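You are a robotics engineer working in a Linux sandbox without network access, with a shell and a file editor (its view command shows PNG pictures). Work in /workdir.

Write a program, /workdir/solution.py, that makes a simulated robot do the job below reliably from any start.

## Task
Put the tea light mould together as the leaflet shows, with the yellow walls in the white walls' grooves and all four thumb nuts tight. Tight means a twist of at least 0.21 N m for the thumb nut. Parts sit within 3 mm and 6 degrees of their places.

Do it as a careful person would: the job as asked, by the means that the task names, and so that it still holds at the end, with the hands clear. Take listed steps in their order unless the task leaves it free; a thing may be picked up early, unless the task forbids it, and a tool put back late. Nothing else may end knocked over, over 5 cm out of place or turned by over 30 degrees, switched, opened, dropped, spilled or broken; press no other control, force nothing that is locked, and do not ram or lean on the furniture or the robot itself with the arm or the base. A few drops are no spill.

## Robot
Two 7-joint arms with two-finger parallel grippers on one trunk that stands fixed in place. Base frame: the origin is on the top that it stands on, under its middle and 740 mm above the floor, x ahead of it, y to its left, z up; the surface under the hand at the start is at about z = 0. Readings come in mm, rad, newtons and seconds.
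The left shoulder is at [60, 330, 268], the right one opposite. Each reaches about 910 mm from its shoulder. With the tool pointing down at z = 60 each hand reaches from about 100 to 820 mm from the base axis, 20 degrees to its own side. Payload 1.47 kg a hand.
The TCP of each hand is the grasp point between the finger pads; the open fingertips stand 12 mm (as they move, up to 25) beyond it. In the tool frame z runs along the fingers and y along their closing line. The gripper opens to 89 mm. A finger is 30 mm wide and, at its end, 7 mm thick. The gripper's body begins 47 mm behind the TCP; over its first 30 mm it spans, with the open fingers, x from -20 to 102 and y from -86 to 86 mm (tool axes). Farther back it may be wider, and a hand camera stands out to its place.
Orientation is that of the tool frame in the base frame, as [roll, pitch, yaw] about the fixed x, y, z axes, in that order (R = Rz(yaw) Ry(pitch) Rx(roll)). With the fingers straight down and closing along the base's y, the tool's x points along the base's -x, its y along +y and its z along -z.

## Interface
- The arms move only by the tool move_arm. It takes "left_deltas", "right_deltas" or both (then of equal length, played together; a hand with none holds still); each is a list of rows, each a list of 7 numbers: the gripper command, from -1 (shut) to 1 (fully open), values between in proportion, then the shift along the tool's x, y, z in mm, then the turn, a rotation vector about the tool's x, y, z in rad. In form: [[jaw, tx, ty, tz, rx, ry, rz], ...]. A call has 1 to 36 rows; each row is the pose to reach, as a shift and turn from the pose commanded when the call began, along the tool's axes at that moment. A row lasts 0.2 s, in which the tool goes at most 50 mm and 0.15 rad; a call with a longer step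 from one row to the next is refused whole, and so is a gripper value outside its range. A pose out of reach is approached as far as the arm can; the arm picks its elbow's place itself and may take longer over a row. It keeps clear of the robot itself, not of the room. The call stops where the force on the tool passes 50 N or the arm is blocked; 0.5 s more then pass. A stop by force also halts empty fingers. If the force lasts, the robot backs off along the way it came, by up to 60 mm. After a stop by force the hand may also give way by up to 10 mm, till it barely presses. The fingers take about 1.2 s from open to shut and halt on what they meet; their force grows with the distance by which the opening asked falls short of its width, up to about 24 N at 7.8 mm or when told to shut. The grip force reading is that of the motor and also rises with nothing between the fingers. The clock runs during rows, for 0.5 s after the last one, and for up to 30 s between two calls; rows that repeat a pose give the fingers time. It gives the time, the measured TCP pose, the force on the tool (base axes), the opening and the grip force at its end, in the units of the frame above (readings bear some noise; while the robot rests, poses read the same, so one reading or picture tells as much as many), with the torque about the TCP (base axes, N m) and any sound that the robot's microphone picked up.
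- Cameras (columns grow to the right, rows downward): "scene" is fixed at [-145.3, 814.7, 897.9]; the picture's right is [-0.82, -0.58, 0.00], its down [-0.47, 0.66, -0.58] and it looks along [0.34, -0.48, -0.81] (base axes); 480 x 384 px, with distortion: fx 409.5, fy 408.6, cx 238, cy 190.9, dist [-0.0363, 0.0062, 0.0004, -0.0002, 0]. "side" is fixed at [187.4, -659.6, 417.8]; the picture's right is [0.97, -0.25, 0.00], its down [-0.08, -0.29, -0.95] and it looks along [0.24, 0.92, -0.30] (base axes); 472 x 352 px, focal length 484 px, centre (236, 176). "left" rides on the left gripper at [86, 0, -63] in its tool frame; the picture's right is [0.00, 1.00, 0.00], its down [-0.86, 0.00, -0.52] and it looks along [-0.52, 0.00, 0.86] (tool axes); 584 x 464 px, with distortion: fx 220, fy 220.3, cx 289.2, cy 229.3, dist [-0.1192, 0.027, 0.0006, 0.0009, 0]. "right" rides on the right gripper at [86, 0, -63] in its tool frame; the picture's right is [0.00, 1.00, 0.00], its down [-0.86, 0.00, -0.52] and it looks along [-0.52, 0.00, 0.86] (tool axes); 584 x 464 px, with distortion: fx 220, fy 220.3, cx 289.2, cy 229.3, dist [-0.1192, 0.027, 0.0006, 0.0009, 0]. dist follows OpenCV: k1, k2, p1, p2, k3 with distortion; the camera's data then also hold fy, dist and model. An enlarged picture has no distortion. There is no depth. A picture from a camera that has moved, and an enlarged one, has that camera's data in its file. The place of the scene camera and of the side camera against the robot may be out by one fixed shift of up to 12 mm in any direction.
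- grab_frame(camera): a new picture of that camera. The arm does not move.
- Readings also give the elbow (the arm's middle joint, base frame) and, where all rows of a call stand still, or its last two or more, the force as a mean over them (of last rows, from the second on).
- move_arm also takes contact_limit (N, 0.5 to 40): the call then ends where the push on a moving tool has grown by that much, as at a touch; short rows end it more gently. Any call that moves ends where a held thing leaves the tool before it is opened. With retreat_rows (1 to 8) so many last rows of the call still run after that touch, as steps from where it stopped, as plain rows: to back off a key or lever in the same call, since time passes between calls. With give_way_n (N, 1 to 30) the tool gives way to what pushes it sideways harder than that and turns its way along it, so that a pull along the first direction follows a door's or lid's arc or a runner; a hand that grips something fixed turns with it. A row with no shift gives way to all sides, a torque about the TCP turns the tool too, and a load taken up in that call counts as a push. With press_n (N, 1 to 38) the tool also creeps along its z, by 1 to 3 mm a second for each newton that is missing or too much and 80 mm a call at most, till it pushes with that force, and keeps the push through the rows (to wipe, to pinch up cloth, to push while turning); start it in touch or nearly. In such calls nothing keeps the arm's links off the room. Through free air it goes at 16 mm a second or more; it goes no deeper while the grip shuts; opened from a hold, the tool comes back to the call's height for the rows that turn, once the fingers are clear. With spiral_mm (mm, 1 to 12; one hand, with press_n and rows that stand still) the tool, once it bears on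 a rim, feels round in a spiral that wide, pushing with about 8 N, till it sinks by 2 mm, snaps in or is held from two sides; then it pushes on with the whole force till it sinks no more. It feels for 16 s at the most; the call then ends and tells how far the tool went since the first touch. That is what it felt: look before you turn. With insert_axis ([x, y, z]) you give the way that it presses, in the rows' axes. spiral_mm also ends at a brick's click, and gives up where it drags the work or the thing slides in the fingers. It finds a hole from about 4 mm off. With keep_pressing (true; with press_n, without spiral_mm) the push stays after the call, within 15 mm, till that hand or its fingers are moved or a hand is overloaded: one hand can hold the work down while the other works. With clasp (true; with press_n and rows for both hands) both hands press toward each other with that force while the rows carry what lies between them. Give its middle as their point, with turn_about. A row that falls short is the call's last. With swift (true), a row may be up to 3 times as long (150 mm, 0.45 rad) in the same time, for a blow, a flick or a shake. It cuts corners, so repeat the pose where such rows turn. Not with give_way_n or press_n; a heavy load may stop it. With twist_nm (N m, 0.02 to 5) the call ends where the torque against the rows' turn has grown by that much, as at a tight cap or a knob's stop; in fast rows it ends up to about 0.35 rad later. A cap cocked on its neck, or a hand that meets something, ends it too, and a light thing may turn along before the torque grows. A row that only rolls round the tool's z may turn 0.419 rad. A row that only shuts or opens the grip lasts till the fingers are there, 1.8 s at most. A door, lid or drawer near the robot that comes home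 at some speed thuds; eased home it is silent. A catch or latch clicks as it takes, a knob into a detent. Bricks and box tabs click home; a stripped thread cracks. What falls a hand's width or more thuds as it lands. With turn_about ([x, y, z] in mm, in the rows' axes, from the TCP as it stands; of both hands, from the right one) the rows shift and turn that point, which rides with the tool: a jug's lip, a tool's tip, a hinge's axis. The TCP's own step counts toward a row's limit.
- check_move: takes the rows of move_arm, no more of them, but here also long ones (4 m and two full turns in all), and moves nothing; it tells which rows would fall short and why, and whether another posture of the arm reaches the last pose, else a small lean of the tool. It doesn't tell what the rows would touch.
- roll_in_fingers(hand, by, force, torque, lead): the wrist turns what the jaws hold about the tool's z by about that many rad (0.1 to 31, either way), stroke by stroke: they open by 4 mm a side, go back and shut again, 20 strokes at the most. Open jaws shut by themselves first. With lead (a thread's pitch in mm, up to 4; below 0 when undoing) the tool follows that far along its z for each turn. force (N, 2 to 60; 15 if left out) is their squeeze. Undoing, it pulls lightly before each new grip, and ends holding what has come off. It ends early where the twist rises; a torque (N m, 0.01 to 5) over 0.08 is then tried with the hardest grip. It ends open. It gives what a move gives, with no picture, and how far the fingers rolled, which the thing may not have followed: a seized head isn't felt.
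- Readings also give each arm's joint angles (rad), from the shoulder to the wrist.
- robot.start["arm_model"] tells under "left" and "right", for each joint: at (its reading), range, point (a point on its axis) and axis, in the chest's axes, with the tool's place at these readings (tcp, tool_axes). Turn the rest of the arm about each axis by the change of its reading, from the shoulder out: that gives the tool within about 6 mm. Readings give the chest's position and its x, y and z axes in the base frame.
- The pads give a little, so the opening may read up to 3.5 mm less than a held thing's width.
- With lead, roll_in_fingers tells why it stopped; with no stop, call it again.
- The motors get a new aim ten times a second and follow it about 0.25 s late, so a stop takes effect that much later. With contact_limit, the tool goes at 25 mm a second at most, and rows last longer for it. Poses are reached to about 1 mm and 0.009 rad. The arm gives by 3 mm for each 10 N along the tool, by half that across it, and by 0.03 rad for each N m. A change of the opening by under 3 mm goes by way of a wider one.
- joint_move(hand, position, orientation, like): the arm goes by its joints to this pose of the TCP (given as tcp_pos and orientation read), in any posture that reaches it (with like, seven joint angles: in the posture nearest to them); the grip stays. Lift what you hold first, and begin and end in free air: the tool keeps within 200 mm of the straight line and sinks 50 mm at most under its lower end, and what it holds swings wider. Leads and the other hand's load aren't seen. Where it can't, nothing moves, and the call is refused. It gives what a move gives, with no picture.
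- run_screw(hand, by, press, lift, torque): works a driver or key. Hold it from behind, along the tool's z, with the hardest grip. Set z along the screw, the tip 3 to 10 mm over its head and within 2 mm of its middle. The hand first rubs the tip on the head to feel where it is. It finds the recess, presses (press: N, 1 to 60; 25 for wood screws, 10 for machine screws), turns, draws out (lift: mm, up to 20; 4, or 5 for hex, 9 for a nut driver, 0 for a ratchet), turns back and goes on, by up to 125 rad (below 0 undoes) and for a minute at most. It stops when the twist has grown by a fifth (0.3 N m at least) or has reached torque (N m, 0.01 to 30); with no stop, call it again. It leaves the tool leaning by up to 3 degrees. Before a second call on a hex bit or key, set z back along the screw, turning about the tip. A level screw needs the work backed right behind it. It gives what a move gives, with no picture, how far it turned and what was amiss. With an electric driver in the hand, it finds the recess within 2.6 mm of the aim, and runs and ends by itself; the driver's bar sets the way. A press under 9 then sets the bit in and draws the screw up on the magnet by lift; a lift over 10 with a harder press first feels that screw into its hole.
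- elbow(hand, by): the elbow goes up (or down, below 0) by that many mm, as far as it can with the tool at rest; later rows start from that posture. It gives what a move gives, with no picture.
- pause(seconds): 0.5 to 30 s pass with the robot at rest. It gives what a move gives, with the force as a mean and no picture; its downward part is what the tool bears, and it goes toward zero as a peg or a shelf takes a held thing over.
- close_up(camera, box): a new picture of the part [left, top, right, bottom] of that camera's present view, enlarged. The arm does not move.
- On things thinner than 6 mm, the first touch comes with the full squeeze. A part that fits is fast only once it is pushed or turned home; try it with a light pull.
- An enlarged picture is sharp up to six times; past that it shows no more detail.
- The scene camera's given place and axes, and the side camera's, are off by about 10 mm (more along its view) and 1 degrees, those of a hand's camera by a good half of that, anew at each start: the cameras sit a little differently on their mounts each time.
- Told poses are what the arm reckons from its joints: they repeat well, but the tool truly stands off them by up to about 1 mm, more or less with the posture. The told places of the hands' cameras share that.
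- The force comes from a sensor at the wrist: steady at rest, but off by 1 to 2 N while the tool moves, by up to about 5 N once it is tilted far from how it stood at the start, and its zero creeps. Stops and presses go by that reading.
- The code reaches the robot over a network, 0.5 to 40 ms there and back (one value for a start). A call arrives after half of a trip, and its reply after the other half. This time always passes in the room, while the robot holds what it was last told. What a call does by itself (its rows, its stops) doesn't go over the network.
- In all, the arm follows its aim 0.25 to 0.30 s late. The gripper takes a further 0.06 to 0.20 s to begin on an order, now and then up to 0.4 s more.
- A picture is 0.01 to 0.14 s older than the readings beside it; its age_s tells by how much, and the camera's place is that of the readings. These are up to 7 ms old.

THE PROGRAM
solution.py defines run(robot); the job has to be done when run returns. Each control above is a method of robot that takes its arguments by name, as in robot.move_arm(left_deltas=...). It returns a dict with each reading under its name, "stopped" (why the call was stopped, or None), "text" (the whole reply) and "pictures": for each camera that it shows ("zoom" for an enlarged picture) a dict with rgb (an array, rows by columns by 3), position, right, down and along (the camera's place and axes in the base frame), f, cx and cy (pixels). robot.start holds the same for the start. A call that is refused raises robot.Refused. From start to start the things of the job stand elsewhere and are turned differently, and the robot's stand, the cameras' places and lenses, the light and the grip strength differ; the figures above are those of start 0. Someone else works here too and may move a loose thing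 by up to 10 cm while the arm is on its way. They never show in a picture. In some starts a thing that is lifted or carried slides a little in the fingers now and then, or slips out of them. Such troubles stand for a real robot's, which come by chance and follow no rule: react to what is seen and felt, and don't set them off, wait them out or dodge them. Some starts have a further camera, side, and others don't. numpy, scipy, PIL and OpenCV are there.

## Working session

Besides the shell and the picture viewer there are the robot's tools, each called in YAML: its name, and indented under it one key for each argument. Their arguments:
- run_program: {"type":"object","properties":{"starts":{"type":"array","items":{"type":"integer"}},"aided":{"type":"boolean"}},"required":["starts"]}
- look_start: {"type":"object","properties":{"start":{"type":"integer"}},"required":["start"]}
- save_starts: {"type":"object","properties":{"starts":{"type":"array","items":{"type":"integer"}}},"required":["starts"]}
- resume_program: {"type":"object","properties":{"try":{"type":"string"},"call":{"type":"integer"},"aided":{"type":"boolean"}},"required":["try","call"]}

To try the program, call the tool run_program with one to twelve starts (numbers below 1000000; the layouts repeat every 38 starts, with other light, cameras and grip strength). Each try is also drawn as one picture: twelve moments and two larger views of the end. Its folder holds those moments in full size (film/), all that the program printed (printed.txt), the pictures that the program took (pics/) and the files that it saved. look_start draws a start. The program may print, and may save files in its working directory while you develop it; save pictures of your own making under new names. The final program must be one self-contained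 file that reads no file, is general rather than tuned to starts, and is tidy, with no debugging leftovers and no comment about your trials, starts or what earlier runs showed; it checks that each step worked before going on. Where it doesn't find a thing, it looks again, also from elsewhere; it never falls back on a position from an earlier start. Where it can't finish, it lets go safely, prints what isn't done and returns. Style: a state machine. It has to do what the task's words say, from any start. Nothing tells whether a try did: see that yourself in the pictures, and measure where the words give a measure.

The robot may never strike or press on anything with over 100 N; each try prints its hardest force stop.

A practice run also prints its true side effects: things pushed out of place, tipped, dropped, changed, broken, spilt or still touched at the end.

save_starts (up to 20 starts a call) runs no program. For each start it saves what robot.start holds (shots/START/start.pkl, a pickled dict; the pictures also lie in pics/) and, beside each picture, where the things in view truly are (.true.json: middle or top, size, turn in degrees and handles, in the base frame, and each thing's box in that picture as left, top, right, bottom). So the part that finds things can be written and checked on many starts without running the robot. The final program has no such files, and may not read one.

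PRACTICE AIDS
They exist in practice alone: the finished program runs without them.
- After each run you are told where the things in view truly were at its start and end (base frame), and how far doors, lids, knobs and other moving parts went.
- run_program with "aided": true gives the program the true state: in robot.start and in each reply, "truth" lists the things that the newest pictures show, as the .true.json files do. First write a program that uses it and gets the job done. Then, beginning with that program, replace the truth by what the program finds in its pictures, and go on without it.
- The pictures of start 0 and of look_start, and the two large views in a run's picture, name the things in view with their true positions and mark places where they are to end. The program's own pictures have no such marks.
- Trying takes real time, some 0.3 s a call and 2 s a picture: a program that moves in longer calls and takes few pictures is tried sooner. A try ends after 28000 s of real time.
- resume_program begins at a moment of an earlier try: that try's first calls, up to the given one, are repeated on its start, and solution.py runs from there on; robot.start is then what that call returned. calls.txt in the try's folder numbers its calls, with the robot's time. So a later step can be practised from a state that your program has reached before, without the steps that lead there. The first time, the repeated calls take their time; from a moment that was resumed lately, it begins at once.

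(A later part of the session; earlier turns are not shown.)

run_program:
  starts: [95,97,100,102,103,104,105,106,108,110,111,113]

```text
start 95: the program ran to its end; ended at 1525 s after 1034 calls; force stops 0; side effects: none; picture: runs/038_start95/film.png
truly, at the start (base frame, mm): mould plate middle [337.0, 30.0, 39.0], turned -89.0 degrees; mould core middle [200.0, 58.0, 10.0], turned 59.0 degrees; long mould wall middle [213.0, 243.0, 20.0], turned 19.0 degrees; short mould wall middle [410.0, 220.0, 20.0], turned -37.0 degrees; clamp bar middle [326.0, -160.0, 16.0], turned -109.0 degrees; mould core middle [447.0, -228.0, 10.0], turned 110.0 degrees; long mould wall middle [457.0, 388.0, 20.0], turned -179.0 degrees; short mould wall middle [180.0, 378.0, 20.0], turned 110.0 degrees; clamp bar middle [303.0, -231.0, 16.0], turned -109.0 degrees; thumb nut middle [327.0, -321.0, 8.0], turned 55.0 degrees; thumb nut middle [180.0, -90.0, 8.0], turned 123.0 degrees; thumb nut middle [538.0, -346.0, 8.0], turned -136.0 degrees; thumb nut middle [441.0, -152.0, 8.0], turned -58.0 degrees; clamp bar rest middle [315.0, -196.0, 6.0], turned -109.0 degrees; mould leaflet middle [614.0, 66.0, 133.0], turned -90.0 degrees; resin clock face middle [336.0, -450.0, 46.0], turned -65.0 degrees
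truly, at the end (base frame, mm): 
Setback in insert: the short wall stopped 39.2 mm over its seat
Setback in align: the held thing left the tool (practice)
Setback in approach: the clamp bar is not where it was
Setback in approach: the clamp bar is not where it was
Setback in approach: the clamp bar is not where it was
Setback in insert: the clamp bar stopped 15.7 mm over its seat
Setback in approach: the clamp bar is not where it was
Setback in approach: the clamp bar is not where it was
ABORT by time

start 97: the program ran to its end; ended at 813 s after 608 calls; force stops 0; side effects: none; picture: runs/038_start97/film.png
truly, at the start (base frame, mm): mould plate middle [377.0, 97.0, 39.0], turned -98.0 degrees; mould core middle [95.0, -96.0, 10.0], turned 157.0 degrees; long mould wall middle [473.0, 438.0, 20.0], turned -173.0 degrees; short mould wall middle [214.0, 146.0, 20.0], turned -36.0 degrees; clamp bar middle [292.0, -176.0, 16.0], turned -102.0 degrees; mould core middle [387.0, -91.0, 10.0], turned -78.0 degrees; long mould wall middle [274.0, 338.0, 20.0], turned 157.0 degrees; short mould wall middle [132.0, 73.0, 20.0], turned -21.0 degrees; clamp bar middle [276.0, -249.0, 16.0], turned -102.0 degrees; thumb nut middle [232.0, 77.0, 8.0], turned 120.0 degrees; thumb nut middle [451.0, -285.0, 8.0], turned 56.0 degrees; thumb nut middle [464.0, -115.0, 8.0], turned -63.0 degrees; thumb nut middle [219.0, -34.0, 8.0], turned 2.0 degrees; mould leaflet middle [623.0, 85.0, 133.0], turned -90.0 degrees; clamp bar rest middle [284.0, -213.0, 6.0], turned -102.0 degrees
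truly, at the end (base frame, mm): mould plate middle [377.0, 97.0, 39.0], turned -98.0 degrees; mould core middle [382.0, 131.0, 30.0], turned 131.0 degrees; long mould wall middle [415.0, 92.0, 40.0], turned 82.0 degrees; short mould wall middle [365.0, 22.0, 40.0], turned -98.0 degrees; clamp bar middle [363.0, 7.0, 64.0], turned -99.0 degrees; mould core middle [372.0, 64.0, 30.0], turned -56.0 degrees; long mould wall middle [339.0, 103.0, 40.0], turned -98.0 degrees; short mould wall middle [388.0, 173.0, 40.0], turned -98.0 degrees; clamp bar middle [391.0, 188.0, 64.0], turned 82.0 degrees; thumb nut middle [353.0, 194.0, 81.0], turned -14.0 degrees; thumb nut middle [428.0, 183.0, 81.0], turned -53.0 degrees; thumb nut middle [401.0, 1.0, 81.0], turned 127.0 degrees; thumb nut middle [326.0, 12.0, 81.0], turned 174.0 degrees; resin clock face middle [336.0, -450.0, 46.0], turned -65.0 degrees
Setback in align: the held thing left the tool (practice)
Setback in align: the held thing left the tool (practice)
The mould is put together and all four nuts are tight.

start 100: the program ran to its end; ended at 648 s after 453 calls; force stops 0; side effects: none; picture: runs/038_start100/film.png
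truly, at the start (base frame, mm): mould plate middle [237.0, 145.0, 39.0], turned -130.0 degrees; mould core middle [435.0, -22.0, 10.0], turned 99.0 degrees; long mould wall middle [122.0, 428.0, 20.0], turned -3.0 degrees; short mould wall middle [371.0, 461.0, 20.0], turned 84.0 degrees; clamp bar middle [261.0, -126.0, 16.0], turned -127.0 degrees; mould core middle [386.0, -119.0, 10.0], turned -58.0 degrees; long mould wall middle [307.0, 349.0, 20.0], turned 16.0 degrees; short mould wall middle [524.0, 414.0, 20.0], turned -92.0 degrees; clamp bar middle [216.0, -185.0, 16.0], turned -127.0 degrees; thumb nut middle [431.0, 186.0, 8.0], turned -46.0 degrees; thumb nut middle [366.0, -200.0, 8.0], turned -106.0 degrees; thumb nut middle [133.0, -81.0, 8.0], turned -48.0 degrees; thumb nut middle [198.0, -46.0, 8.0], turned 79.0 degrees; mould leaflet middle [580.0, 115.0, 133.0], turned -90.0 degrees; clamp bar rest middle [238.0, -155.0, 6.0], turned -127.0 degrees
truly, at the end (base frame, mm): mould plate middle [237.0, 144.0, 39.0], turned -129.0 degrees; mould core middle [258.0, 171.0, 30.0], turned 120.0 degrees; long mould wall middle [207.0, 167.0, 40.0], turned -129.0 degrees; short mould wall middle [189.0, 84.0, 40.0], turned 52.0 degrees; clamp bar middle [295.0, 215.0, 64.0], turned 51.0 degrees; mould core middle [215.0, 118.0, 30.0], turned -52.0 degrees; long mould wall middle [267.0, 120.0, 40.0], turned 51.0 degrees; short mould wall middle [285.0, 203.0, 40.0], turned -129.0 degrees; clamp bar middle [179.0, 73.0, 64.0], turned -129.0 degrees; thumb nut middle [324.0, 191.0, 81.0], turned 154.0 degrees; thumb nut middle [265.0, 239.0, 81.0], turned 118.0 degrees; thumb nut middle [149.0, 97.0, 81.0], turned 152.0 degrees; thumb nut middle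 [208.0, 49.0, 81.0], turned -84.0 degrees; resin clock face middle [286.0, -400.0, 46.0], turned -65.0 degrees; clock face block middle [286.0, -400.0, 20.0], turned -90.0 degrees; stud holder middle [296.0, -833.0, 6.0], turned -90.0 degrees
Setback in align: the held thing left the tool (practice)
The mould is put together and all four nuts are tight.

start 102: the program ran to its end; ended at 539 s after 437 calls; force stops 0; side effects: none; picture: runs/038_start102/film.png
truly, at the start (base frame, mm): mould plate middle [370.0, 60.0, 39.0], turned 118.0 degrees; mould core middle [281.0, -189.0, 10.0], turned 93.0 degrees; long mould wall middle [363.0, 232.0, 20.0], turned -179.0 degrees; short mould wall middle [193.0, 192.0, 20.0], turned 80.0 degrees; clamp bar middle [387.0, -184.0, 16.0], turned -86.0 degrees; mould core middle [204.0, 138.0, 10.0], turned 90.0 degrees; long mould wall middle [374.0, 374.0, 20.0], turned 176.0 degrees; short mould wall middle [487.0, 284.0, 20.0], turned 55.0 degrees; clamp bar middle [392.0, -258.0, 16.0], turned -86.0 degrees; thumb nut middle [577.0, -240.0, 8.0], turned 148.0 degrees; thumb nut middle [227.0, -291.0, 8.0], turned 162.0 degrees; thumb nut middle [497.0, -255.0, 8.0], turned -65.0 degrees; thumb nut middle [145.0, -82.0, 8.0], turned 79.0 degrees; mould leaflet middle [626.0, 27.0, 133.0], turned -88.0 degrees; clamp bar rest middle [390.0, -221.0, 6.0], turned -86.0 degrees
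truly, at the end (base frame, mm): mould plate middle [369.0, 60.0, 39.0], turned 117.0 degrees; mould core middle [384.0, 30.0, 30.0], turned 120.0 degrees; long mould wall middle [335.0, 43.0, 40.0], turned -63.0 degrees; short mould wall middle [404.0, -8.0, 40.0], turned 117.0 degrees; clamp bar middle [410.0, -21.0, 64.0], turned -63.0 degrees; mould core middle [353.0, 90.0, 30.0], turned 102.0 degrees; long mould wall middle [402.0, 78.0, 40.0], turned 117.0 degrees; short mould wall middle [334.0, 128.0, 40.0], turned -63.0 degrees; clamp bar middle [283.0, 200.0, 4.0], turned 130.0 degrees; thumb nut middle [577.0, -240.0, 8.0], turned 148.0 degrees; thumb nut middle [227.0, -291.0, 8.0], turned 162.0 degrees; thumb nut middle [497.0, -255.0, 8.0], turned -65.0 degrees; resin clock face middle [336.0, -450.0, 46.0], turned -65.0 degrees; clock face block middle [336.0, -450.0, 20.0], turned -90.0 degrees
Setback in grasp: the arm was stopped in row 7 (left hand): the held thing left the tool; the commanded pose is now the measured one
Setback in insert: the long wall stopped 56.4 mm over its seat
Setback in insert: the long wall stopped 53.3 mm over its seat
Setback in reconsider: the long wall had to be let go
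Setback in grasp: the arm was stopped in row 3 (left hand): the force on the tool changed by as much as was asked; the commanded pose now lies on the row's line, as far along as the tool got
Setback in insert: the long wall stopped 56.3 mm over its seat
Setback in insert: the long wall stopped 8.5 mm over its seat
Setback in reconsider: the long wall had to be let go
Setback in align: the held thing left the tool (practice)
Not done: 1 x clamp bar not in place; 4 x thumb nut not in place

start 103: the program ran to its end; ended at 883 s after 660 calls; force stops 0; side effects: none; picture: runs/038_start103/film.png
truly, at the start (base frame, mm): mould plate middle [309.0, 285.0, 39.0], turned 175.0 degrees; mould core middle [154.0, 132.0, 10.0], turned -67.0 degrees; long mould wall middle [294.0, 399.0, 20.0], turned 179.0 degrees; short mould wall middle [372.0, 532.0, 20.0], turned 72.0 degrees; clamp bar middle [215.0, -1.0, 16.0], turned -111.0 degrees; mould core middle [348.0, 81.0, 10.0], turned -128.0 degrees; long mould wall middle [177.0, 463.0, 20.0], turned 3.0 degrees; short mould wall middle [61.0, 531.0, 20.0], turned 80.0 degrees; clamp bar middle [189.0, -70.0, 16.0], turned -111.0 degrees; thumb nut middle [188.0, -172.0, 8.0], turned -27.0 degrees; thumb nut middle [356.0, -44.0, 8.0], turned 75.0 degrees; thumb nut middle [319.0, 160.0, 8.0], turned 52.0 degrees; thumb nut middle [478.0, -99.0, 8.0], turned -160.0 degrees; mould leaflet middle [569.0, 216.0, 133.0], turned -93.0 degrees; clamp bar rest middle [202.0, -36.0, 6.0], turned -111.0 degrees
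truly, at the end (base frame, mm): mould plate middle [309.0, 285.0, 39.0], turned 175.0 degrees; mould core middle [275.0, 288.0, 30.0], turned -12.0 degrees; long mould wall middle [311.0, 323.0, 40.0], turned 175.0 degrees; short mould wall middle [384.0, 278.0, 40.0], turned -5.0 degrees; clamp bar middle [452.0, 276.0, 4.0], turned 175.0 degrees; mould core middle [343.0, 282.0, 30.0], turned -88.0 degrees; long mould wall middle [305.0, 247.0, 40.0], turned -5.0 degrees; short mould wall middle [232.0, 291.0, 40.0], turned 175.0 degrees; clamp bar middle [401.0, 278.0, 64.0], turned -5.0 degrees; thumb nut middle [188.0, -172.0, 8.0], turned -27.0 degrees; thumb nut middle [356.0, -44.0, 8.0], turned 75.0 degrees; thumb nut middle [319.0, 160.0, 8.0], turned 52.0 degrees; thumb nut middle [478.0, -99.0, 8.0], turned -160.0 degrees; stud holder middle [296.0, -733.0, 6.0], turned -90.0 degrees; clock movement middle [220.0, -855.0, 27.0], turned -90.0 degrees
Setback in align: the held thing left the tool (practice)
Setback in approach: the clamp bar is not where it was
Not done: 1 x clamp bar not in place; 4 x thumb nut not in place

start 104: the program ran to its end; ended at 763 s after 541 calls; force stops 0; side effects: none; picture: runs/038_start104/film.png
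truly, at the start (base frame, mm): mould plate middle [293.0, 44.0, 39.0], turned -97.0 degrees; mould core middle [139.0, -34.0, 10.0], turned -16.0 degrees; long mould wall middle [226.0, 406.0, 20.0], turned -1.0 degrees; short mould wall middle [335.0, 248.0, 20.0], turned 74.0 degrees; clamp bar middle [270.0, -222.0, 16.0], turned -93.0 degrees; mould core middle [450.0, -169.0, 10.0], turned 15.0 degrees; long mould wall middle [300.0, 348.0, 20.0], turned 173.0 degrees; short mould wall middle [523.0, 381.0, 20.0], turned 1.0 degrees; clamp bar middle [267.0, -296.0, 16.0], turned -93.0 degrees; thumb nut middle [453.0, -328.0, 8.0], turned 91.0 degrees; thumb nut middle [443.0, -37.0, 8.0], turned -138.0 degrees; thumb nut middle [439.0, -238.0, 8.0], turned 160.0 degrees; thumb nut middle [420.0, 43.0, 8.0], turned -151.0 degrees; mould leaflet middle [630.0, 65.0, 133.0], turned -90.0 degrees; clamp bar rest middle [269.0, -259.0, 6.0], turned -93.0 degrees
truly, at the end (base frame, mm): mould plate middle [292.0, 44.0, 39.0], turned -98.0 degrees; mould core middle [296.0, 78.0, 30.0], turned -9.0 degrees; long mould wall middle [254.0, 49.0, 40.0], turned -97.0 degrees; short mould wall middle [302.0, 120.0, 40.0], turned 83.0 degrees; clamp bar middle [304.0, 135.0, 64.0], turned -98.0 degrees; mould core middle [287.0, 11.0, 30.0], turned 7.0 degrees; long mould wall middle [330.0, 39.0, 40.0], turned 82.0 degrees; short mould wall middle [282.0, -32.0, 40.0], turned 83.0 degrees; clamp bar middle [280.0, -47.0, 64.0], turned -98.0 degrees; thumb nut middle [342.0, 130.0, 81.0], turned 23.0 degrees; thumb nut middle [317.0, -52.0, 81.0], turned 41.0 degrees; thumb nut middle [242.0, -42.0, 81.0], turned 32.0 degrees; thumb nut middle [266.0, 140.0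, 81.0], turned -23.0 degrees; resin clock face middle [336.0, -450.0, 46.0], turned -65.0 degrees
Setback in grasp: the arm was stopped in row 7 (left hand): the held thing left the tool; the commanded pose is now the measured one
Setback in carry: the arm was stopped in row 7 (left hand): the held thing left the tool; the commanded pose is now the measured one
Setback in insert: the short wall stopped 40.4 mm over its seat
Setback in align: the held thing left the tool (practice)
Setback in unscrew: the nut had jammed on its stud
The mould is put together and all four nuts are tight.

start 105: the program ran to its end; ended at 898 s after 649 calls; force stops 0; side effects: none; picture: runs/038_start105/film.png
truly, at the start (base frame, mm): mould plate middle [337.0, 323.0, 39.0], turned -90.0 degrees; mould core middle [522.0, 42.0, 10.0], turned -173.0 degrees; long mould wall middle [334.0, 558.0, 20.0], turned -179.0 degrees; short mould wall middle [137.0, 667.0, 20.0], turned -42.0 degrees; clamp bar middle [314.0, 139.0, 16.0], turned -70.0 degrees; mould core middle [466.0, 336.0, 10.0], turned 118.0 degrees; long mould wall middle [185.0, 606.0, 20.0], turned -178.0 degrees; short mould wall middle [201.0, 422.0, 20.0], turned 87.0 degrees; clamp bar middle [339.0, 70.0, 16.0], turned -70.0 degrees; thumb nut middle [149.0, 136.0, 8.0], turned 71.0 degrees; thumb nut middle [472.0, 133.0, 8.0], turned 158.0 degrees; thumb nut middle [459.0, 273.0, 8.0], turned -41.0 degrees; thumb nut middle [437.0, 4.0, 8.0], turned -85.0 degrees; resin clock face middle [336.0, -150.0, 46.0], turned -65.0 degrees; clamp bar rest middle [326.0, 104.0, 6.0], turned -70.0 degrees; clock face block middle [336.0, -150.0, 20.0], turned -90.0 degrees
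truly, at the end (base frame, mm): mould plate middle [337.0, 323.0, 39.0], turned -90.0 degrees; mould core middle [336.0, 289.0, 30.0], turned -143.0 degrees; long mould wall middle [299.0, 322.0, 40.0], turned 90.0 degrees; short mould wall middle [336.0, 399.0, 40.0], turned -90.0 degrees; clamp bar middle [337.0, 232.0, 64.0], turned -90.0 degrees; mould core middle [337.0, 357.0, 30.0], turned 118.0 degrees; long mould wall middle [376.0, 322.0, 40.0], turned 90.0 degrees; short mould wall middle [338.0, 246.0, 40.0], turned -90.0 degrees; clamp bar middle [336.0, 415.0, 64.0], turned 91.0 degrees; thumb nut middle [375.0, 231.0, 81.0], turned -65.0 degrees; thumb nut middle [298.0, 415.0, 81.0], turned -60.0 degrees; thumb nut middle [374.0, 415.0, 81.0], turned -89.0 degrees; thumb nut middle [299.0, 231.0, 81.0], turned 119.0 degrees; clock movement middle [270.0, -705.0, 27.0], turned -90.0 degrees; stud holder middle [346.0, -583.0, 6.0], turned -90.0 degrees
Setback in align: the held thing left the tool (practice)
Setback in approach: there is no room for the arm
Setback in choose: it found no way there; nothing moved
Setback in align: the held thing left the tool (practice)
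Setback in unscrew: the nut had jammed on its stud
The mould is put together and all four nuts are tight.

start 106: the program ran to its end; ended at 517 s after 399 calls; force stops 0; side effects: none; picture: runs/038_start106/film.png
truly, at the start (base frame, mm): mould plate middle [268.0, 105.0, 39.0], turned 7.0 degrees; mould core middle [293.0, 264.0, 10.0], turned -19.0 degrees; long mould wall middle [281.0, 380.0, 20.0], turned 173.0 degrees; short mould wall middle [268.0, 499.0, 20.0], turned 66.0 degrees; clamp bar middle [281.0, -87.0, 16.0], turned -98.0 degrees; mould core middle [487.0, 1.0, 10.0], turned 171.0 degrees; long mould wall middle [340.0, 440.0, 20.0], turned 178.0 degrees; short mould wall middle [412.0, 269.0, 20.0], turned -42.0 degrees; clamp bar middle [271.0, -160.0, 16.0], turned -98.0 degrees; thumb nut middle [137.0, -211.0, 8.0], turned -142.0 degrees; thumb nut middle [458.0, -193.0, 8.0], turned -79.0 degrees; thumb nut middle [596.0, -116.0, 8.0], turned 2.0 degrees; thumb nut middle [447.0, -124.0, 8.0], turned 17.0 degrees; mould leaflet middle [630.0, 223.0, 133.0], turned -91.0 degrees; clamp bar rest middle [276.0, -124.0, 6.0], turned -98.0 degrees
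truly, at the end (base frame, mm): mould plate middle [268.0, 105.0, 39.0], turned 7.0 degrees; mould core middle [303.0, 109.0, 30.0], turned -36.0 degrees; long mould wall middle [297.0, 360.0, 10.0], turned 91.0 degrees; short mould wall middle [268.0, 499.0, 20.0], turned 66.0 degrees; clamp bar middle [281.0, -87.0, 16.0], turned -98.0 degrees; mould core middle [235.0, 101.0, 30.0], turned 169.0 degrees; long mould wall middle [265.0, 142.0, 40.0], turned -173.0 degrees; short mould wall middle [412.0, 269.0, 20.0], turned -42.0 degrees; clamp bar middle [271.0, -160.0, 16.0], turned -98.0 degrees; thumb nut middle [137.0, -211.0, 8.0], turned -142.0 degrees; thumb nut middle [458.0, -193.0, 8.0], turned -79.0 degrees; thumb nut middle [596.0, -116.0, 8.0], turned 2.0 degrees; thumb nut middle [447.0, -124.0, 8.0], turned 17.0 degrees; stud holder middle [346.0, -783.0, 6.0], turned -90.0 degrees
Setback in carry: the arm was stopped in row 4 (left hand): the held thing left the tool; the commanded pose is now the measured one
Setback in carry: the arm was stopped in row 1 (left hand): the held thing left the tool; the commanded pose is now the measured one
Setback in align: the held thing left the tool (practice)
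Setback in carry: there is no room for the arm
Setback in carry: there is no room for the arm
Setback in set_down: the long wall is not seen as it should be in the fingers
Setback in reconsider: the arm was stopped in row 7 (left hand): the held thing left the tool; the commanded pose is now the measured one
Setback in set_down: the long wall is not seen as it should be in the fingers
Setback in set_down: the long wall is not seen as it should be in the fingers
Not done: 1 x long wall not in place; 2 x short wall not in place; 2 x clamp bar not in place; 4 x thumb nut not in place

start 108: the program ran to its end; ended at 1463 s after 881 calls; force stops 0; side effects: none; picture: runs/038_start108/film.png
truly, at the start (base frame, mm): mould plate middle [253.0, 19.0, 39.0], turned 171.0 degrees; mould core middle [231.0, -367.0, 10.0], turned -59.0 degrees; long mould wall middle [436.0, 87.0, 20.0], turned -87.0 degrees; short mould wall middle [304.0, 386.0, 20.0], turned -61.0 degrees; clamp bar middle [216.0, -142.0, 16.0], turned -126.0 degrees; mould core middle [468.0, -213.0, 10.0], turned 45.0 degrees; long mould wall middle [206.0, 251.0, 20.0], turned 87.0 degrees; short mould wall middle [516.0, 368.0, 20.0], turned 148.0 degrees; clamp bar middle [173.0, -202.0, 16.0], turned -126.0 degrees; thumb nut middle [342.0, -275.0, 8.0], turned 71.0 degrees; thumb nut middle [431.0, -152.0, 8.0], turned -174.0 degrees; thumb nut middle [427.0, -89.0, 8.0], turned -36.0 degrees; thumb nut middle [318.0, -351.0, 8.0], turned 99.0 degrees; mould leaflet middle [595.0, 101.0, 133.0], turned -93.0 degrees; clamp bar rest middle [194.0, -172.0, 6.0], turned -126.0 degrees; resin clock face middle [336.0, -450.0, 46.0], turned -65.0 degrees
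truly, at the end (base frame, mm): mould plate middle [252.0, 18.0, 39.0], turned 173.0 degrees; mould core middle [218.0, 22.0, 30.0], turned -66.0 degrees; long mould wall middle [257.0, 56.0, 40.0], turned -7.0 degrees; short mould wall middle [176.0, 27.0, 40.0], turned 173.0 degrees; clamp bar middle [162.0, 30.0, 64.0], turned 173.0 degrees; mould core middle [286.0, 14.0, 30.0], turned 98.0 degrees; long mould wall middle [248.0, -20.0, 40.0], turned -7.0 degrees; short mould wall middle [328.0, 9.0, 40.0], turned -7.0 degrees; clamp bar middle [343.0, 8.0, 64.0], turned 173.0 degrees; thumb nut middle [156.0, -8.0, 81.0], turned -49.0 degrees; thumb nut middle [338.0, -31.0, 81.0], turned 28.0 degrees; thumb nut middle [348.0, 44.0, 81.0], turned 97.0 degrees; thumb nut middle [165.0, 67.0, 81.0], turned 7.0 degrees; resin clock face middle [336.0, -450.0, 46.0], turned -65.0 degrees; clock face block middle [336.0, -450.0, 20.0], turned -90.0 degrees
Setback in align: the held thing left the tool (practice)
Setback in insert: the long wall stopped 14.1 mm over its seat
Setback in align: the held thing left the tool (practice)
Setback in unscrew: the nut had jammed on its stud
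Setback in align: the thumb nut has slid too far in the fingers
Setback in approach: the arm cannot get there
Setback in approach: the arm cannot get there
The mould is put together and all four nuts are tight.

start 110: the program ran to its end; ended at 798 s after 556 calls; force stops 0; side effects: none; picture: runs/038_start110/film.png
truly, at the start (base frame, mm): mould plate middle [331.0, 165.0, 39.0], turned -90.0 degrees; mould core middle [248.0, -19.0, 10.0], turned -89.0 degrees; long mould wall middle [402.0, 315.0, 20.0], turned -179.0 degrees; short mould wall middle [178.0, 457.0, 20.0], turned 83.0 degrees; clamp bar middle [308.0, -139.0, 16.0], turned -119.0 degrees; mould core middle [482.0, -146.0, 10.0], turned 141.0 degrees; long mould wall middle [192.0, 265.0, 20.0], turned 81.0 degrees; short mould wall middle [302.0, 437.0, 20.0], turned -48.0 degrees; clamp bar middle [272.0, -204.0, 16.0], turned -119.0 degrees; thumb nut middle [223.0, 62.0, 8.0], turned -117.0 degrees; thumb nut middle [454.0, 102.0, 8.0], turned -143.0 degrees; thumb nut middle [433.0, -207.0, 8.0], turned -104.0 degrees; thumb nut middle [174.0, -78.0, 8.0], turned -25.0 degrees; mould leaflet middle [633.0, 178.0, 133.0], turned -90.0 degrees; clamp bar rest middle [290.0, -171.0, 6.0], turned -119.0 degrees; resin clock face middle [336.0, -350.0, 46.0], turned -65.0 degrees
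truly, at the end (base frame, mm): mould plate middle [329.0, 164.0, 39.0], turned -92.0 degrees; mould core middle [328.0, 130.0, 30.0], turned -45.0 degrees; long mould wall middle [367.0, 163.0, 40.0], turned 88.0 degrees; short mould wall middle [327.0, 88.0, 40.0], turned 88.0 degrees; clamp bar middle [326.0, 72.0, 64.0], turned -91.0 degrees; mould core middle [330.0, 198.0, 30.0], turned 139.0 degrees; long mould wall middle [291.0, 165.0, 40.0], turned -92.0 degrees; short mould wall middle [331.0, 240.0, 40.0], turned -92.0 degrees; clamp bar middle [333.0, 255.0, 64.0], turned 88.0 degrees; thumb nut middle [370.0, 254.0, 81.0], turned -139.0 degrees; thumb nut middle [294.0, 257.0, 81.0], turned -31.0 degrees; thumb nut middle [364.0, 71.0, 81.0], turned 115.0 degrees; thumb nut middle [288.0, 73.0, 81.0], turned -151.0 degrees; stud holder middle [346.0, -783.0, 6.0], turned -90.0 degrees
Setback in insert: the long wall stopped 41.3 mm over its seat
Setback in align: the held thing left the tool (practice)
Setback in grasp: the fingers closed to 4 mm on the clamp bar
Setback in unscrew: the nut had jammed on its stud
The mould is put together and all four nuts are tight.

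start 111: the program ran to its end; ended at 669 s after 475 calls; force stops 0; side effects: none; picture: runs/038_start111/film.png
truly, at the start (base frame, mm): mould plate middle [246.0, 15.0, 39.0], turned 92.0 degrees; mould core middle [183.0, -200.0, 10.0], turned -158.0 degrees; long mould wall middle [298.0, 181.0, 20.0], turned -178.0 degrees; short mould wall middle [333.0, 317.0, 20.0], turned -143.0 degrees; clamp bar middle [308.0, -221.0, 16.0], turned -105.0 degrees; mould core middle [116.0, -94.0, 10.0], turned -126.0 degrees; long mould wall middle [305.0, 237.0, 20.0], turned -174.0 degrees; short mould wall middle [430.0, 30.0, 20.0], turned -54.0 degrees; clamp bar middle [289.0, -293.0, 16.0], turned -105.0 degrees; thumb nut middle [104.0, 97.0, 8.0], turned -125.0 degrees; thumb nut middle [419.0, -153.0, 8.0], turned -97.0 degrees; thumb nut middle [356.0, 76.0, 8.0], turned 51.0 degrees; thumb nut middle [398.0, -262.0, 8.0], turned -48.0 degrees; mould leaflet middle [577.0, 26.0, 133.0], turned -89.0 degrees; clamp bar rest middle [299.0, -257.0, 6.0], turned -105.0 degrees
truly, at the end (base frame, mm): mould plate middle [246.0, 15.0, 39.0], turned 92.0 degrees; mould core middle [245.0, 49.0, 30.0], turned -142.0 degrees; long mould wall middle [284.0, 17.0, 40.0], turned 92.0 degrees; short mould wall middle [243.0, 91.0, 40.0], turned -88.0 degrees; clamp bar middle [249.0, -76.0, 64.0], turned 91.0 degrees; mould core middle [246.0, -20.0, 30.0], turned -132.0 degrees; long mould wall middle [207.0, 14.0, 40.0], turned -88.0 degrees; short mould wall middle [248.0, -61.0, 40.0], turned -88.0 degrees; clamp bar middle [243.0, 107.0, 64.0], turned -88.0 degrees; thumb nut middle [205.0, 106.0, 81.0], turned 78.0 degrees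; thumb nut middle [286.0, -76.0, 81.0], turned 122.0 degrees; thumb nut middle [281.0, 108.0, 81.0], turned -136.0 degrees; thumb nut middle [210.0, -78.0, 81.0], turned -178.0 degrees; resin clock face middle [286.0, -500.0, 46.0], turned -65.0 degrees
Setback in grasp: the arm was stopped in row 7 (right hand): the held thing left the tool; the commanded pose is now the measured one
Setback in align: the held thing left the tool (practice)
The mould is put together and all four nuts are tight.

start 113: the program ran to its end; ended at 939 s after 642 calls; force stops 0; side effects: none; picture: runs/038_start113/film.png
truly, at the start (base frame, mm): mould plate middle [179.0, 13.0, 39.0], turned 98.0 degrees; mould core middle [482.0, -301.0, 10.0], turned -112.0 degrees; long mould wall middle [357.0, 197.0, 20.0], turned 177.0 degrees; short mould wall middle [312.0, 45.0, 20.0], turned 62.0 degrees; clamp bar middle [301.0, -220.0, 16.0], turned -82.0 degrees; mould core middle [409.0, 140.0, 10.0], turned 11.0 degrees; long mould wall middle [373.0, 308.0, 20.0], turned -30.0 degrees; short mould wall middle [402.0, 423.0, 20.0], turned -79.0 degrees; clamp bar middle [312.0, -293.0, 16.0], turned -82.0 degrees; thumb nut middle [559.0, -180.0, 8.0], turned 156.0 degrees; thumb nut middle [425.0, -108.0, 8.0], turned -53.0 degrees; thumb nut middle [93.0, -216.0, 8.0], turned -158.0 degrees; thumb nut middle [420.0, -330.0, 8.0], turned 121.0 degrees; mould leaflet middle [628.0, 98.0, 133.0], turned -89.0 degrees; clamp bar rest middle [306.0, -256.0, 6.0], turned -82.0 degrees; resin clock face middle [336.0, -450.0, 46.0], turned -65.0 degrees
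truly, at the end (base frame, mm): mould plate middle [178.0, 13.0, 39.0], turned 98.0 degrees; mould core middle [183.0, -21.0, 30.0], turned -27.0 degrees; long mould wall middle [216.0, 17.0, 40.0], turned -82.0 degrees; short mould wall middle [167.0, 87.0, 40.0], turned 98.0 degrees; clamp bar middle [191.0, -78.0, 64.0], turned -82.0 degrees; mould core middle [173.0, 46.0, 30.0], turned 18.0 degrees; long mould wall middle [140.0, 7.0, 40.0], turned -82.0 degrees; short mould wall middle [188.0, -64.0, 40.0], turned -82.0 degrees; clamp bar middle [166.0, 104.0, 64.0], turned -82.0 degrees; thumb nut middle [228.0, -74.0, 81.0], turned 54.0 degrees; thumb nut middle [153.0, -84.0, 81.0], turned 98.0 degrees; thumb nut middle [128.0, 99.0, 81.0], turned -49.0 degrees; thumb nut middle [204.0, 109.0, 81.0], turned 7.0 degrees; resin clock face middle [336.0, -450.0, 46.0], turned -65.0 degrees
Setback in grasp: the mould core is no longer between the fingers
Setback in align: the held thing left the tool (practice)
Setback in align: the held thing left the tool (practice)
Setback in unscrew: the nut had jammed on its stud
The mould is put together and all four nuts are tight.
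```

```bash
cd /workdir; grep -H "shove" runs/038_*/trace.txt | cut -c1-150; echo; python3 dev/tr.py 38:102 | cut -c1-220 | tail -60
```

```text
runs/038_start108/trace.txt:n268 t425 cpu0.0 reach -> shove 
runs/038_start108/trace.txt:n270 t429 cpu0.0 shove -> choose 
runs/038_start108/trace.txt:n304 t531 cpu0.0 reach -> shove 
runs/038_start108/trace.txt:n306 t535 cpu0.0 shove -> choose 
runs/038_start110/trace.txt:n355 t433 cpu0.0 reach -> shove 
runs/038_start110/trace.txt:n357 t437 cpu0.0 shove -> choose 

UNSCREW False
n0 t0 cpu17.5 survey -> choose C(280,-189,10) C(203,137,10) L(373,374,20) L(362,232,20) S(486,285,20) S(192,191,20) B(388,-183,16) B(393,-257,16) N(578,-238,8) N(146,-82,8) N(498,-253,8) N(229,-290,8) missing [0, 0, 0, 0
n36 t47 cpu1.5 choose left C(203,137,10) -> 0 [354.  90.  47.] cost 0.7 lean 0.00 open 56
n58 t83 cpu0.0 insert -> release h 0.6
n62 t88 cpu0.5 choose left C(280,-189,10) -> 1 [386.  31.  47.] cost 0.8 lean 0.00 open 56
n84 t108 cpu0.0 insert -> release h 0.6
n88 t114 cpu1.0 choose left L(373,374,20) -> 0 [403.  79.  66.] cost 3.2 lean 0.00 open 36
n97 t123 cpu0.1 grasp -> EXC Setback('the arm was stopped in row 7 (left hand): the held thing left the tool; the commanded pose is now the measured one')
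n102 t129 cpu8.4 search -> choose C#1(386,31,29) C#0(354,91,29) missing [0, 0, 0, 0, 0] scenery 3 rest 1
n119 t148 cpu1.0 choose left L(372,374,20) -> 0 [403.  79.  66.] cost 3.2 lean 0.00 open 36
n141 t178 cpu0.0 insert -> EXC Setback('the L stopped 56.4 mm over its seat') h 56.4
n143 t181 cpu0.4 reconsider -> carry left L(403,78,234) -> 1 [335.  43.  66.] cost 3.2 lean 0.00 open 36
n162 t198 cpu0.0 insert -> EXC Setback('the L stopped 53.3 mm over its seat') h 53.3
n164 t202 cpu0.0 reconsider -> EXC Setback('the L had to be let go') left L(338,39,94) -> 1 [335.  43.  66.] cost 3.2 lean 0.00 open 36
n171 t210 cpu10.4 search -> choose L(337,43,88 up [-0.1   0.    0.99]) missing [0, 0, 0, 0, 0] scenery 3 rest 1
n188 t228 cpu2.2 choose left L(337,43,88 up [-0.1   0.    0.99]) -> None [180.  40.  35.] cost 5.3 lean -0.10 open 36
n197 t249 cpu0.1 grasp -> EXC Setback("the arm was stopped in row 3 (left hand): the force on the tool changed by as much as was asked; the commanded pose now lies on the row's line, as far along as the tool got")
n201 t253 cpu0.3 reconsider -> carry left L(337,43,88 up [-0.1   0.    0.99]) -> None [182.  39.  35.] cost 5.3 lean -0.10 open 36
n216 t269 cpu1.7 choose left L(181,39,20) -> 1 [335.  43.  66.] cost 3.2 lean 0.00 open 36
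n238 t288 cpu0.0 insert -> EXC Setback('the L stopped 56.3 mm over its seat') h 56.3
n240 t291 cpu0.3 reconsider -> carry left L(335,43,234) -> 0 [402.  79.  66.] cost 3.2 lean 0.00 open 36
n259 t308 cpu0.0 insert -> release h 0.8
n263 t317 cpu1.2 choose left L(362,231,20) -> 1 [332.  48.  70.] cost 8.7 lean 0.50 open 36
n286 t345 cpu0.0 insert -> EXC Setback('the L stopped 8.5 mm over its seat') h 8.5
n289 t352 cpu0.0 reconsider -> EXC Setback('the L had to be let go') left L(333,44,48) -> 1 [332.  48.  70.] cost 8.7 lean 0.50 open 36
n296 t361 cpu10.9 search -> choose L#0(402,79,40) L#1(335,44,40) missing [0, 0, 0, 0, 0] scenery 3 rest 1
n313 t381 cpu1.4 choose left S(486,285,20) -> 0 [333. 129.  66.] cost 4.3 lean 0.00 open 28
n335 t413 cpu0.0 insert -> release h 1.1
n339 t420 cpu0.5 choose left S(192,191,20) -> 1 [404.  -8.  69.] cost 6.7 lean -0.25 open 28
n361 t440 cpu0.0 insert -> release h -0.3
n365 t447 cpu1.0 choose left B(388,-183,16) -> 1 [409. -21.  87.] cost 3.5 lean 0.00 open 52
n387 t466 cpu0.0 insert -> release h -0.9
n391 t473 cpu0.4 choose right B(393,-257,16) -> 0 [325. 143.  86.] cost 6.5 lean 0.00 open 52
INJECTED drop of B at [308. 165. 114.]
n432 t526 cpu0.1 finish -> None
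```

```bash
cd /workdir && python3 dev/tr.py 38:103 | cut -c1-200 | sed -n '/INJECTED/,$p' | head -32; echo; python3 dev/tr.py 38:106 | cut -c1-200 | sed -n '/INJECTED/,$p'
```

```text
INJECTED drop of B at [419. 274. 112.]
n216 t263 cpu9.8 search -> choose C#1(342,282,30) C#0(274,288,30) L#0(311,323,41) L#1(305,247,41) S#1(385,279,41) S#0(231,291,41) B(452,276,4) missing [0, 0, 0, 0, 0] scenery 3 rest 1
n233 t280 cpu0.5 choose left B(188,-70,16) -> 1 [400. 277.  86.] cost 3.8 lean 0.00 open 52
n255 t311 cpu0.0 insert -> release h -0.2
n259 t318 cpu5.4 choose -> rethink
n259 t318 cpu0.0 rethink -> survey
n259 t318 cpu4.9 survey -> choose B#1(401,278,65) missing [0, 0, 0, 0, 0] scenery 3 rest 1
n275 t338 cpu1.3 search -> choose  missing [0, 0, 0, 0, 0] scenery 3 rest 1
n292 t362 cpu5.4 choose -> rethink
n292 t362 cpu0.0 rethink -> survey
n292 t362 cpu4.9 survey -> choose  missing [0, 0, 0, 0, 0] scenery 3 rest 1
n308 t383 cpu1.4 search -> choose  missing [0, 0, 0, 0, 0] scenery 3 rest 1
n325 t407 cpu5.8 choose -> rethink
n325 t407 cpu0.0 rethink -> survey
n325 t407 cpu5.2 survey -> choose  missing [0, 0, 0, 1, 0] scenery 3 rest 1
n341 t428 cpu8.0 search -> choose  missing [0, 0, 0, 1, 0] scenery 3 rest 1
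n358 t452 cpu6.5 search -> choose  missing [0, 0, 0, 1, 0] scenery 3 rest 1
n375 t478 cpu3.7 search -> choose  missing [0, 0, 0, 1, 0] scenery 3 rest 1
n384 t492 cpu6.6 search -> choose  missing [0, 0, 0, 1, 0] scenery 3 rest 1
n401 t514 cpu6.1 search -> choose  missing [0, 0, 0, 1, 0] scenery 3 rest 1
n426 t538 cpu7.7 search -> choose  missing [0, 0, 0, 1, 0] scenery 3 rest 1
n443 t561 cpu6.9 search -> choose B(370,177,60 up [0.73 0.39 0.55]) missing [0, 0, 0, 0, 0] scenery 3 rest 1
n460 t586 cpu7.0 choose left B(370,177,60 up [0.73 0.39 0.55]) -> None [368. 485.  28.] cost 14.4 lean 0.79 open 52
n462 t586 cpu0.2 approach -> EXC Setback('the B is not where it was')
n471 t612 cpu8.8 search -> choose  missing [0, 0, 0, 1, 0] scenery 3 rest 1
n488 t630 cpu8.9 search -> choose  missing [0, 0, 0, 1, 0] scenery 3 rest 1
n505 t655 cpu7.3 search -> choose  missing [0, 0, 0, 1, 0] scenery 3 rest 1
n522 t680 cpu8.1 search -> choose  missing [0, 0, 0, 1, 0] scenery 3 rest 1
n539 t704 cpu7.4 search -> choose  missing [0, 0, 0, 1, 0] scenery 3 rest 1
n556 t729 cpu7.4 search -> choose  missing [0, 0, 0, 1, 0] scenery 3 rest 1
n573 t754 cpu6.3 search -> choose  missing [0, 0, 0, 1, 0] scenery 3 rest 1
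n590 t780 cpu6.8 search -> choose  missing [0, 0, 0, 1, 0] scenery 3 rest 1

INJECTED drop of L at [278.  56. 137.]
n202 t249 cpu9.1 search -> choose L#1(264,143,40) L(278,5,10 up [-0.01  1.    0.05]) missing [0, 0, 0, 0, 0] scenery 3 rest 1
n219 t265 cpu8.2 choose left L(278,5,10 up [-0.01  1.    0.05]) -> None [403. -30.  86.] cost 54.6 lean -0.26 open 44
n231 t294 cpu0.1 carry -> EXC Setback('there is no room for the arm')
n236 t301 cpu0.7 reconsider -> carry left L(278,5,10 up [-0.01  1.    0.05]) -> None [490. -42.  87.] cost 54.6 lean -0.26 open 44
n241 t305 cpu0.0 carry -> EXC Setback('there is no room for the arm')
n246 t308 cpu1.0 reconsider -> carry left L(278,5,10 up [-0.01  1.    0.05]) -> None [290. 358.  87.] cost 54.6 lean -0.26 open 44
n266 t325 cpu3.3 choose left L(301,340,110 up [-1.  0.  0.]) -> None [305. 343.  34.] cost 14.8 lean 1.18 open 36
n287 t363 cpu0.2 set_down -> EXC Setback('the L is not seen as it should be in the fingers')
n290 t365 cpu0.4 reconsider -> EXC Setback('the arm was stopped in row 7 (left hand): the held thing left the tool; the commanded pose is now the measured one') left L(302,342,127) -> None [305. 343. 
n296 t372 cpu8.6 search -> choose  missing [0, 1, 0, 0, 0] scenery 3 rest 1
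n313 t389 cpu7.0 search -> choose  missing [0, 1, 0, 0, 0] scenery 3 rest 1
n330 t414 cpu6.1 search -> choose  missing [0, 1, 0, 0, 0] scenery 3 rest 1
n347 t438 cpu8.3 search -> choose L(213,345,10 up [-0. -1.  0.]) missing [0, 0, 0, 0, 0] scenery 3 rest 1
n364 t462 cpu7.9 choose left L(213,345,10 up [-0. -1.  0.]) -> None [280. 279. 115.] cost 39.4 lean -0.39 open 56
n381 t495 cpu0.1 set_down -> EXC Setback('the L is not seen as it should be in the fingers')
n384 t497 cpu1.1 reconsider -> carry left L(282,261,213 up [ 1.    0.01 -0.02]) -> None [300. 360. 117.] cost 39.4 lean -0.39 open 56
n392 t502 cpu0.1 set_down -> EXC Setback('the L is not seen as it should be in the fingers')
n394 t503 cpu0.1 finish -> None
```

```bash
cd /workdir && python3 dev/tr.py 38:95 | cut -c1-200 | sed -n '/INJECTED/,$p' | grep -v "search -> choose  missing" | head -50; python3 dev/snap.py 38:102 119-164 4 480
```

```text
INJECTED drop of B at [338. -82. 121.]
n262 t328 cpu9.6 search -> choose C#0(336,64,29) C#1(337,-4,29) L#1(299,30,40) L#0(375,31,40) S#1(338,-47,40) S#0(336,107,40) B(302,-237,16) missing [0, 0, 0, 1, 0] scenery 3 rest 1
n321 t405 cpu9.3 search -> choose B(335,-64,60 up [0.56 0.19 0.8 ]) missing [0, 0, 0, 0, 0] scenery 3 rest 1
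n338 t430 cpu5.6 choose right B(335,-64,60 up [0.56 0.19 0.8 ]) -> None [270. 241.  26.] cost 16.3 lean 0.61 open 46
n342 t451 cpu0.1 approach -> EXC Setback('the B is not where it was')
n409 t538 cpu9.5 search -> choose B(329,-65,62 up [0.56 0.28 0.78]) missing [0, 0, 0, 0, 0] scenery 3 rest 1
n426 t563 cpu4.9 choose right B(329,-65,62 up [0.56 0.28 0.78]) -> None [288. 240.  28.] cost 19.6 lean -0.49 open 42
n430 t583 cpu0.1 approach -> EXC Setback('the B is not where it was')
n496 t666 cpu9.1 search -> choose B(327,-76,54 up [0.57 0.25 0.78]) missing [0, 0, 0, 0, 0] scenery 3 rest 1
n513 t691 cpu5.5 choose right B(327,-76,54 up [0.57 0.25 0.78]) -> None [300. 246.  29.] cost 18.8 lean 0.89 open 52
n517 t711 cpu0.1 approach -> EXC Setback('the B is not where it was')
n585 t800 cpu8.6 search -> choose B(341,-106,16) missing [0, 0, 0, 0, 0] scenery 3 rest 1
n602 t825 cpu11.0 choose right B(302,-237,16) -> 1 [337. -63.  87.] cost 3.4 lean 0.00 open 52
n626 t869 cpu0.0 insert -> EXC Setback('the B stopped 15.7 mm over its seat') h 15.7
n628 t872 cpu0.5 reconsider -> carry right B(337,-64,237) -> 0 [331. 120.  86.] cost 3.4 lean 0.00 open 52
n647 t890 cpu0.0 insert -> release h 1.7
n652 t898 cpu20.0 choose -> rethink
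n652 t898 cpu0.0 rethink -> survey
n652 t898 cpu4.9 survey -> choose B#0(336,122,63) B(336,-123,16) missing [0, 0, 0, 0, 0] scenery 3 rest 1
n721 t1011 cpu8.3 search -> choose B(329,-84,45 up [0.55 0.21 0.81]) missing [0, 0, 0, 0, 0] scenery 3 rest 1
n738 t1036 cpu9.2 choose left B(329,-84,45 up [0.55 0.21 0.81]) -> None [300. 249.  29.] cost 19.8 lean 0.19 open 52
n740 t1036 cpu0.2 approach -> EXC Setback('the B is not where it was')
n798 t1132 cpu7.6 search -> choose B(341,-108,15) missing [0, 0, 0, 0, 0] scenery 3 rest 1
n815 t1156 cpu17.8 choose -> rethink
n815 t1156 cpu0.0 rethink -> survey
n815 t1156 cpu4.4 survey -> choose B(337,-123,16) missing [0, 0, 0, 0, 0] scenery 3 rest 1
n882 t1268 cpu7.8 search -> choose B(340,-108,15) missing [0, 0, 0, 0, 0] scenery 3 rest 1
n899 t1292 cpu20.1 choose -> rethink
n899 t1292 cpu0.0 rethink -> survey
n899 t1292 cpu5.3 survey -> choose B(337,-123,16) missing [0, 0, 0, 0, 0] scenery 3 rest 1
n966 t1411 cpu9.1 search -> choose B(334,-89,41 up [-0.52 -0.26  0.81]) missing [0, 0, 0, 0, 0] scenery 3 rest 1
n983 t1436 cpu7.6 choose right B(334,-89,41 up [-0.52 -0.26  0.81]) -> None [300. 244.  30.] cost 21.2 lean 0.96 open 52
n987 t1459 cpu0.2 approach -> EXC Setback('the B is not where it was')
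```

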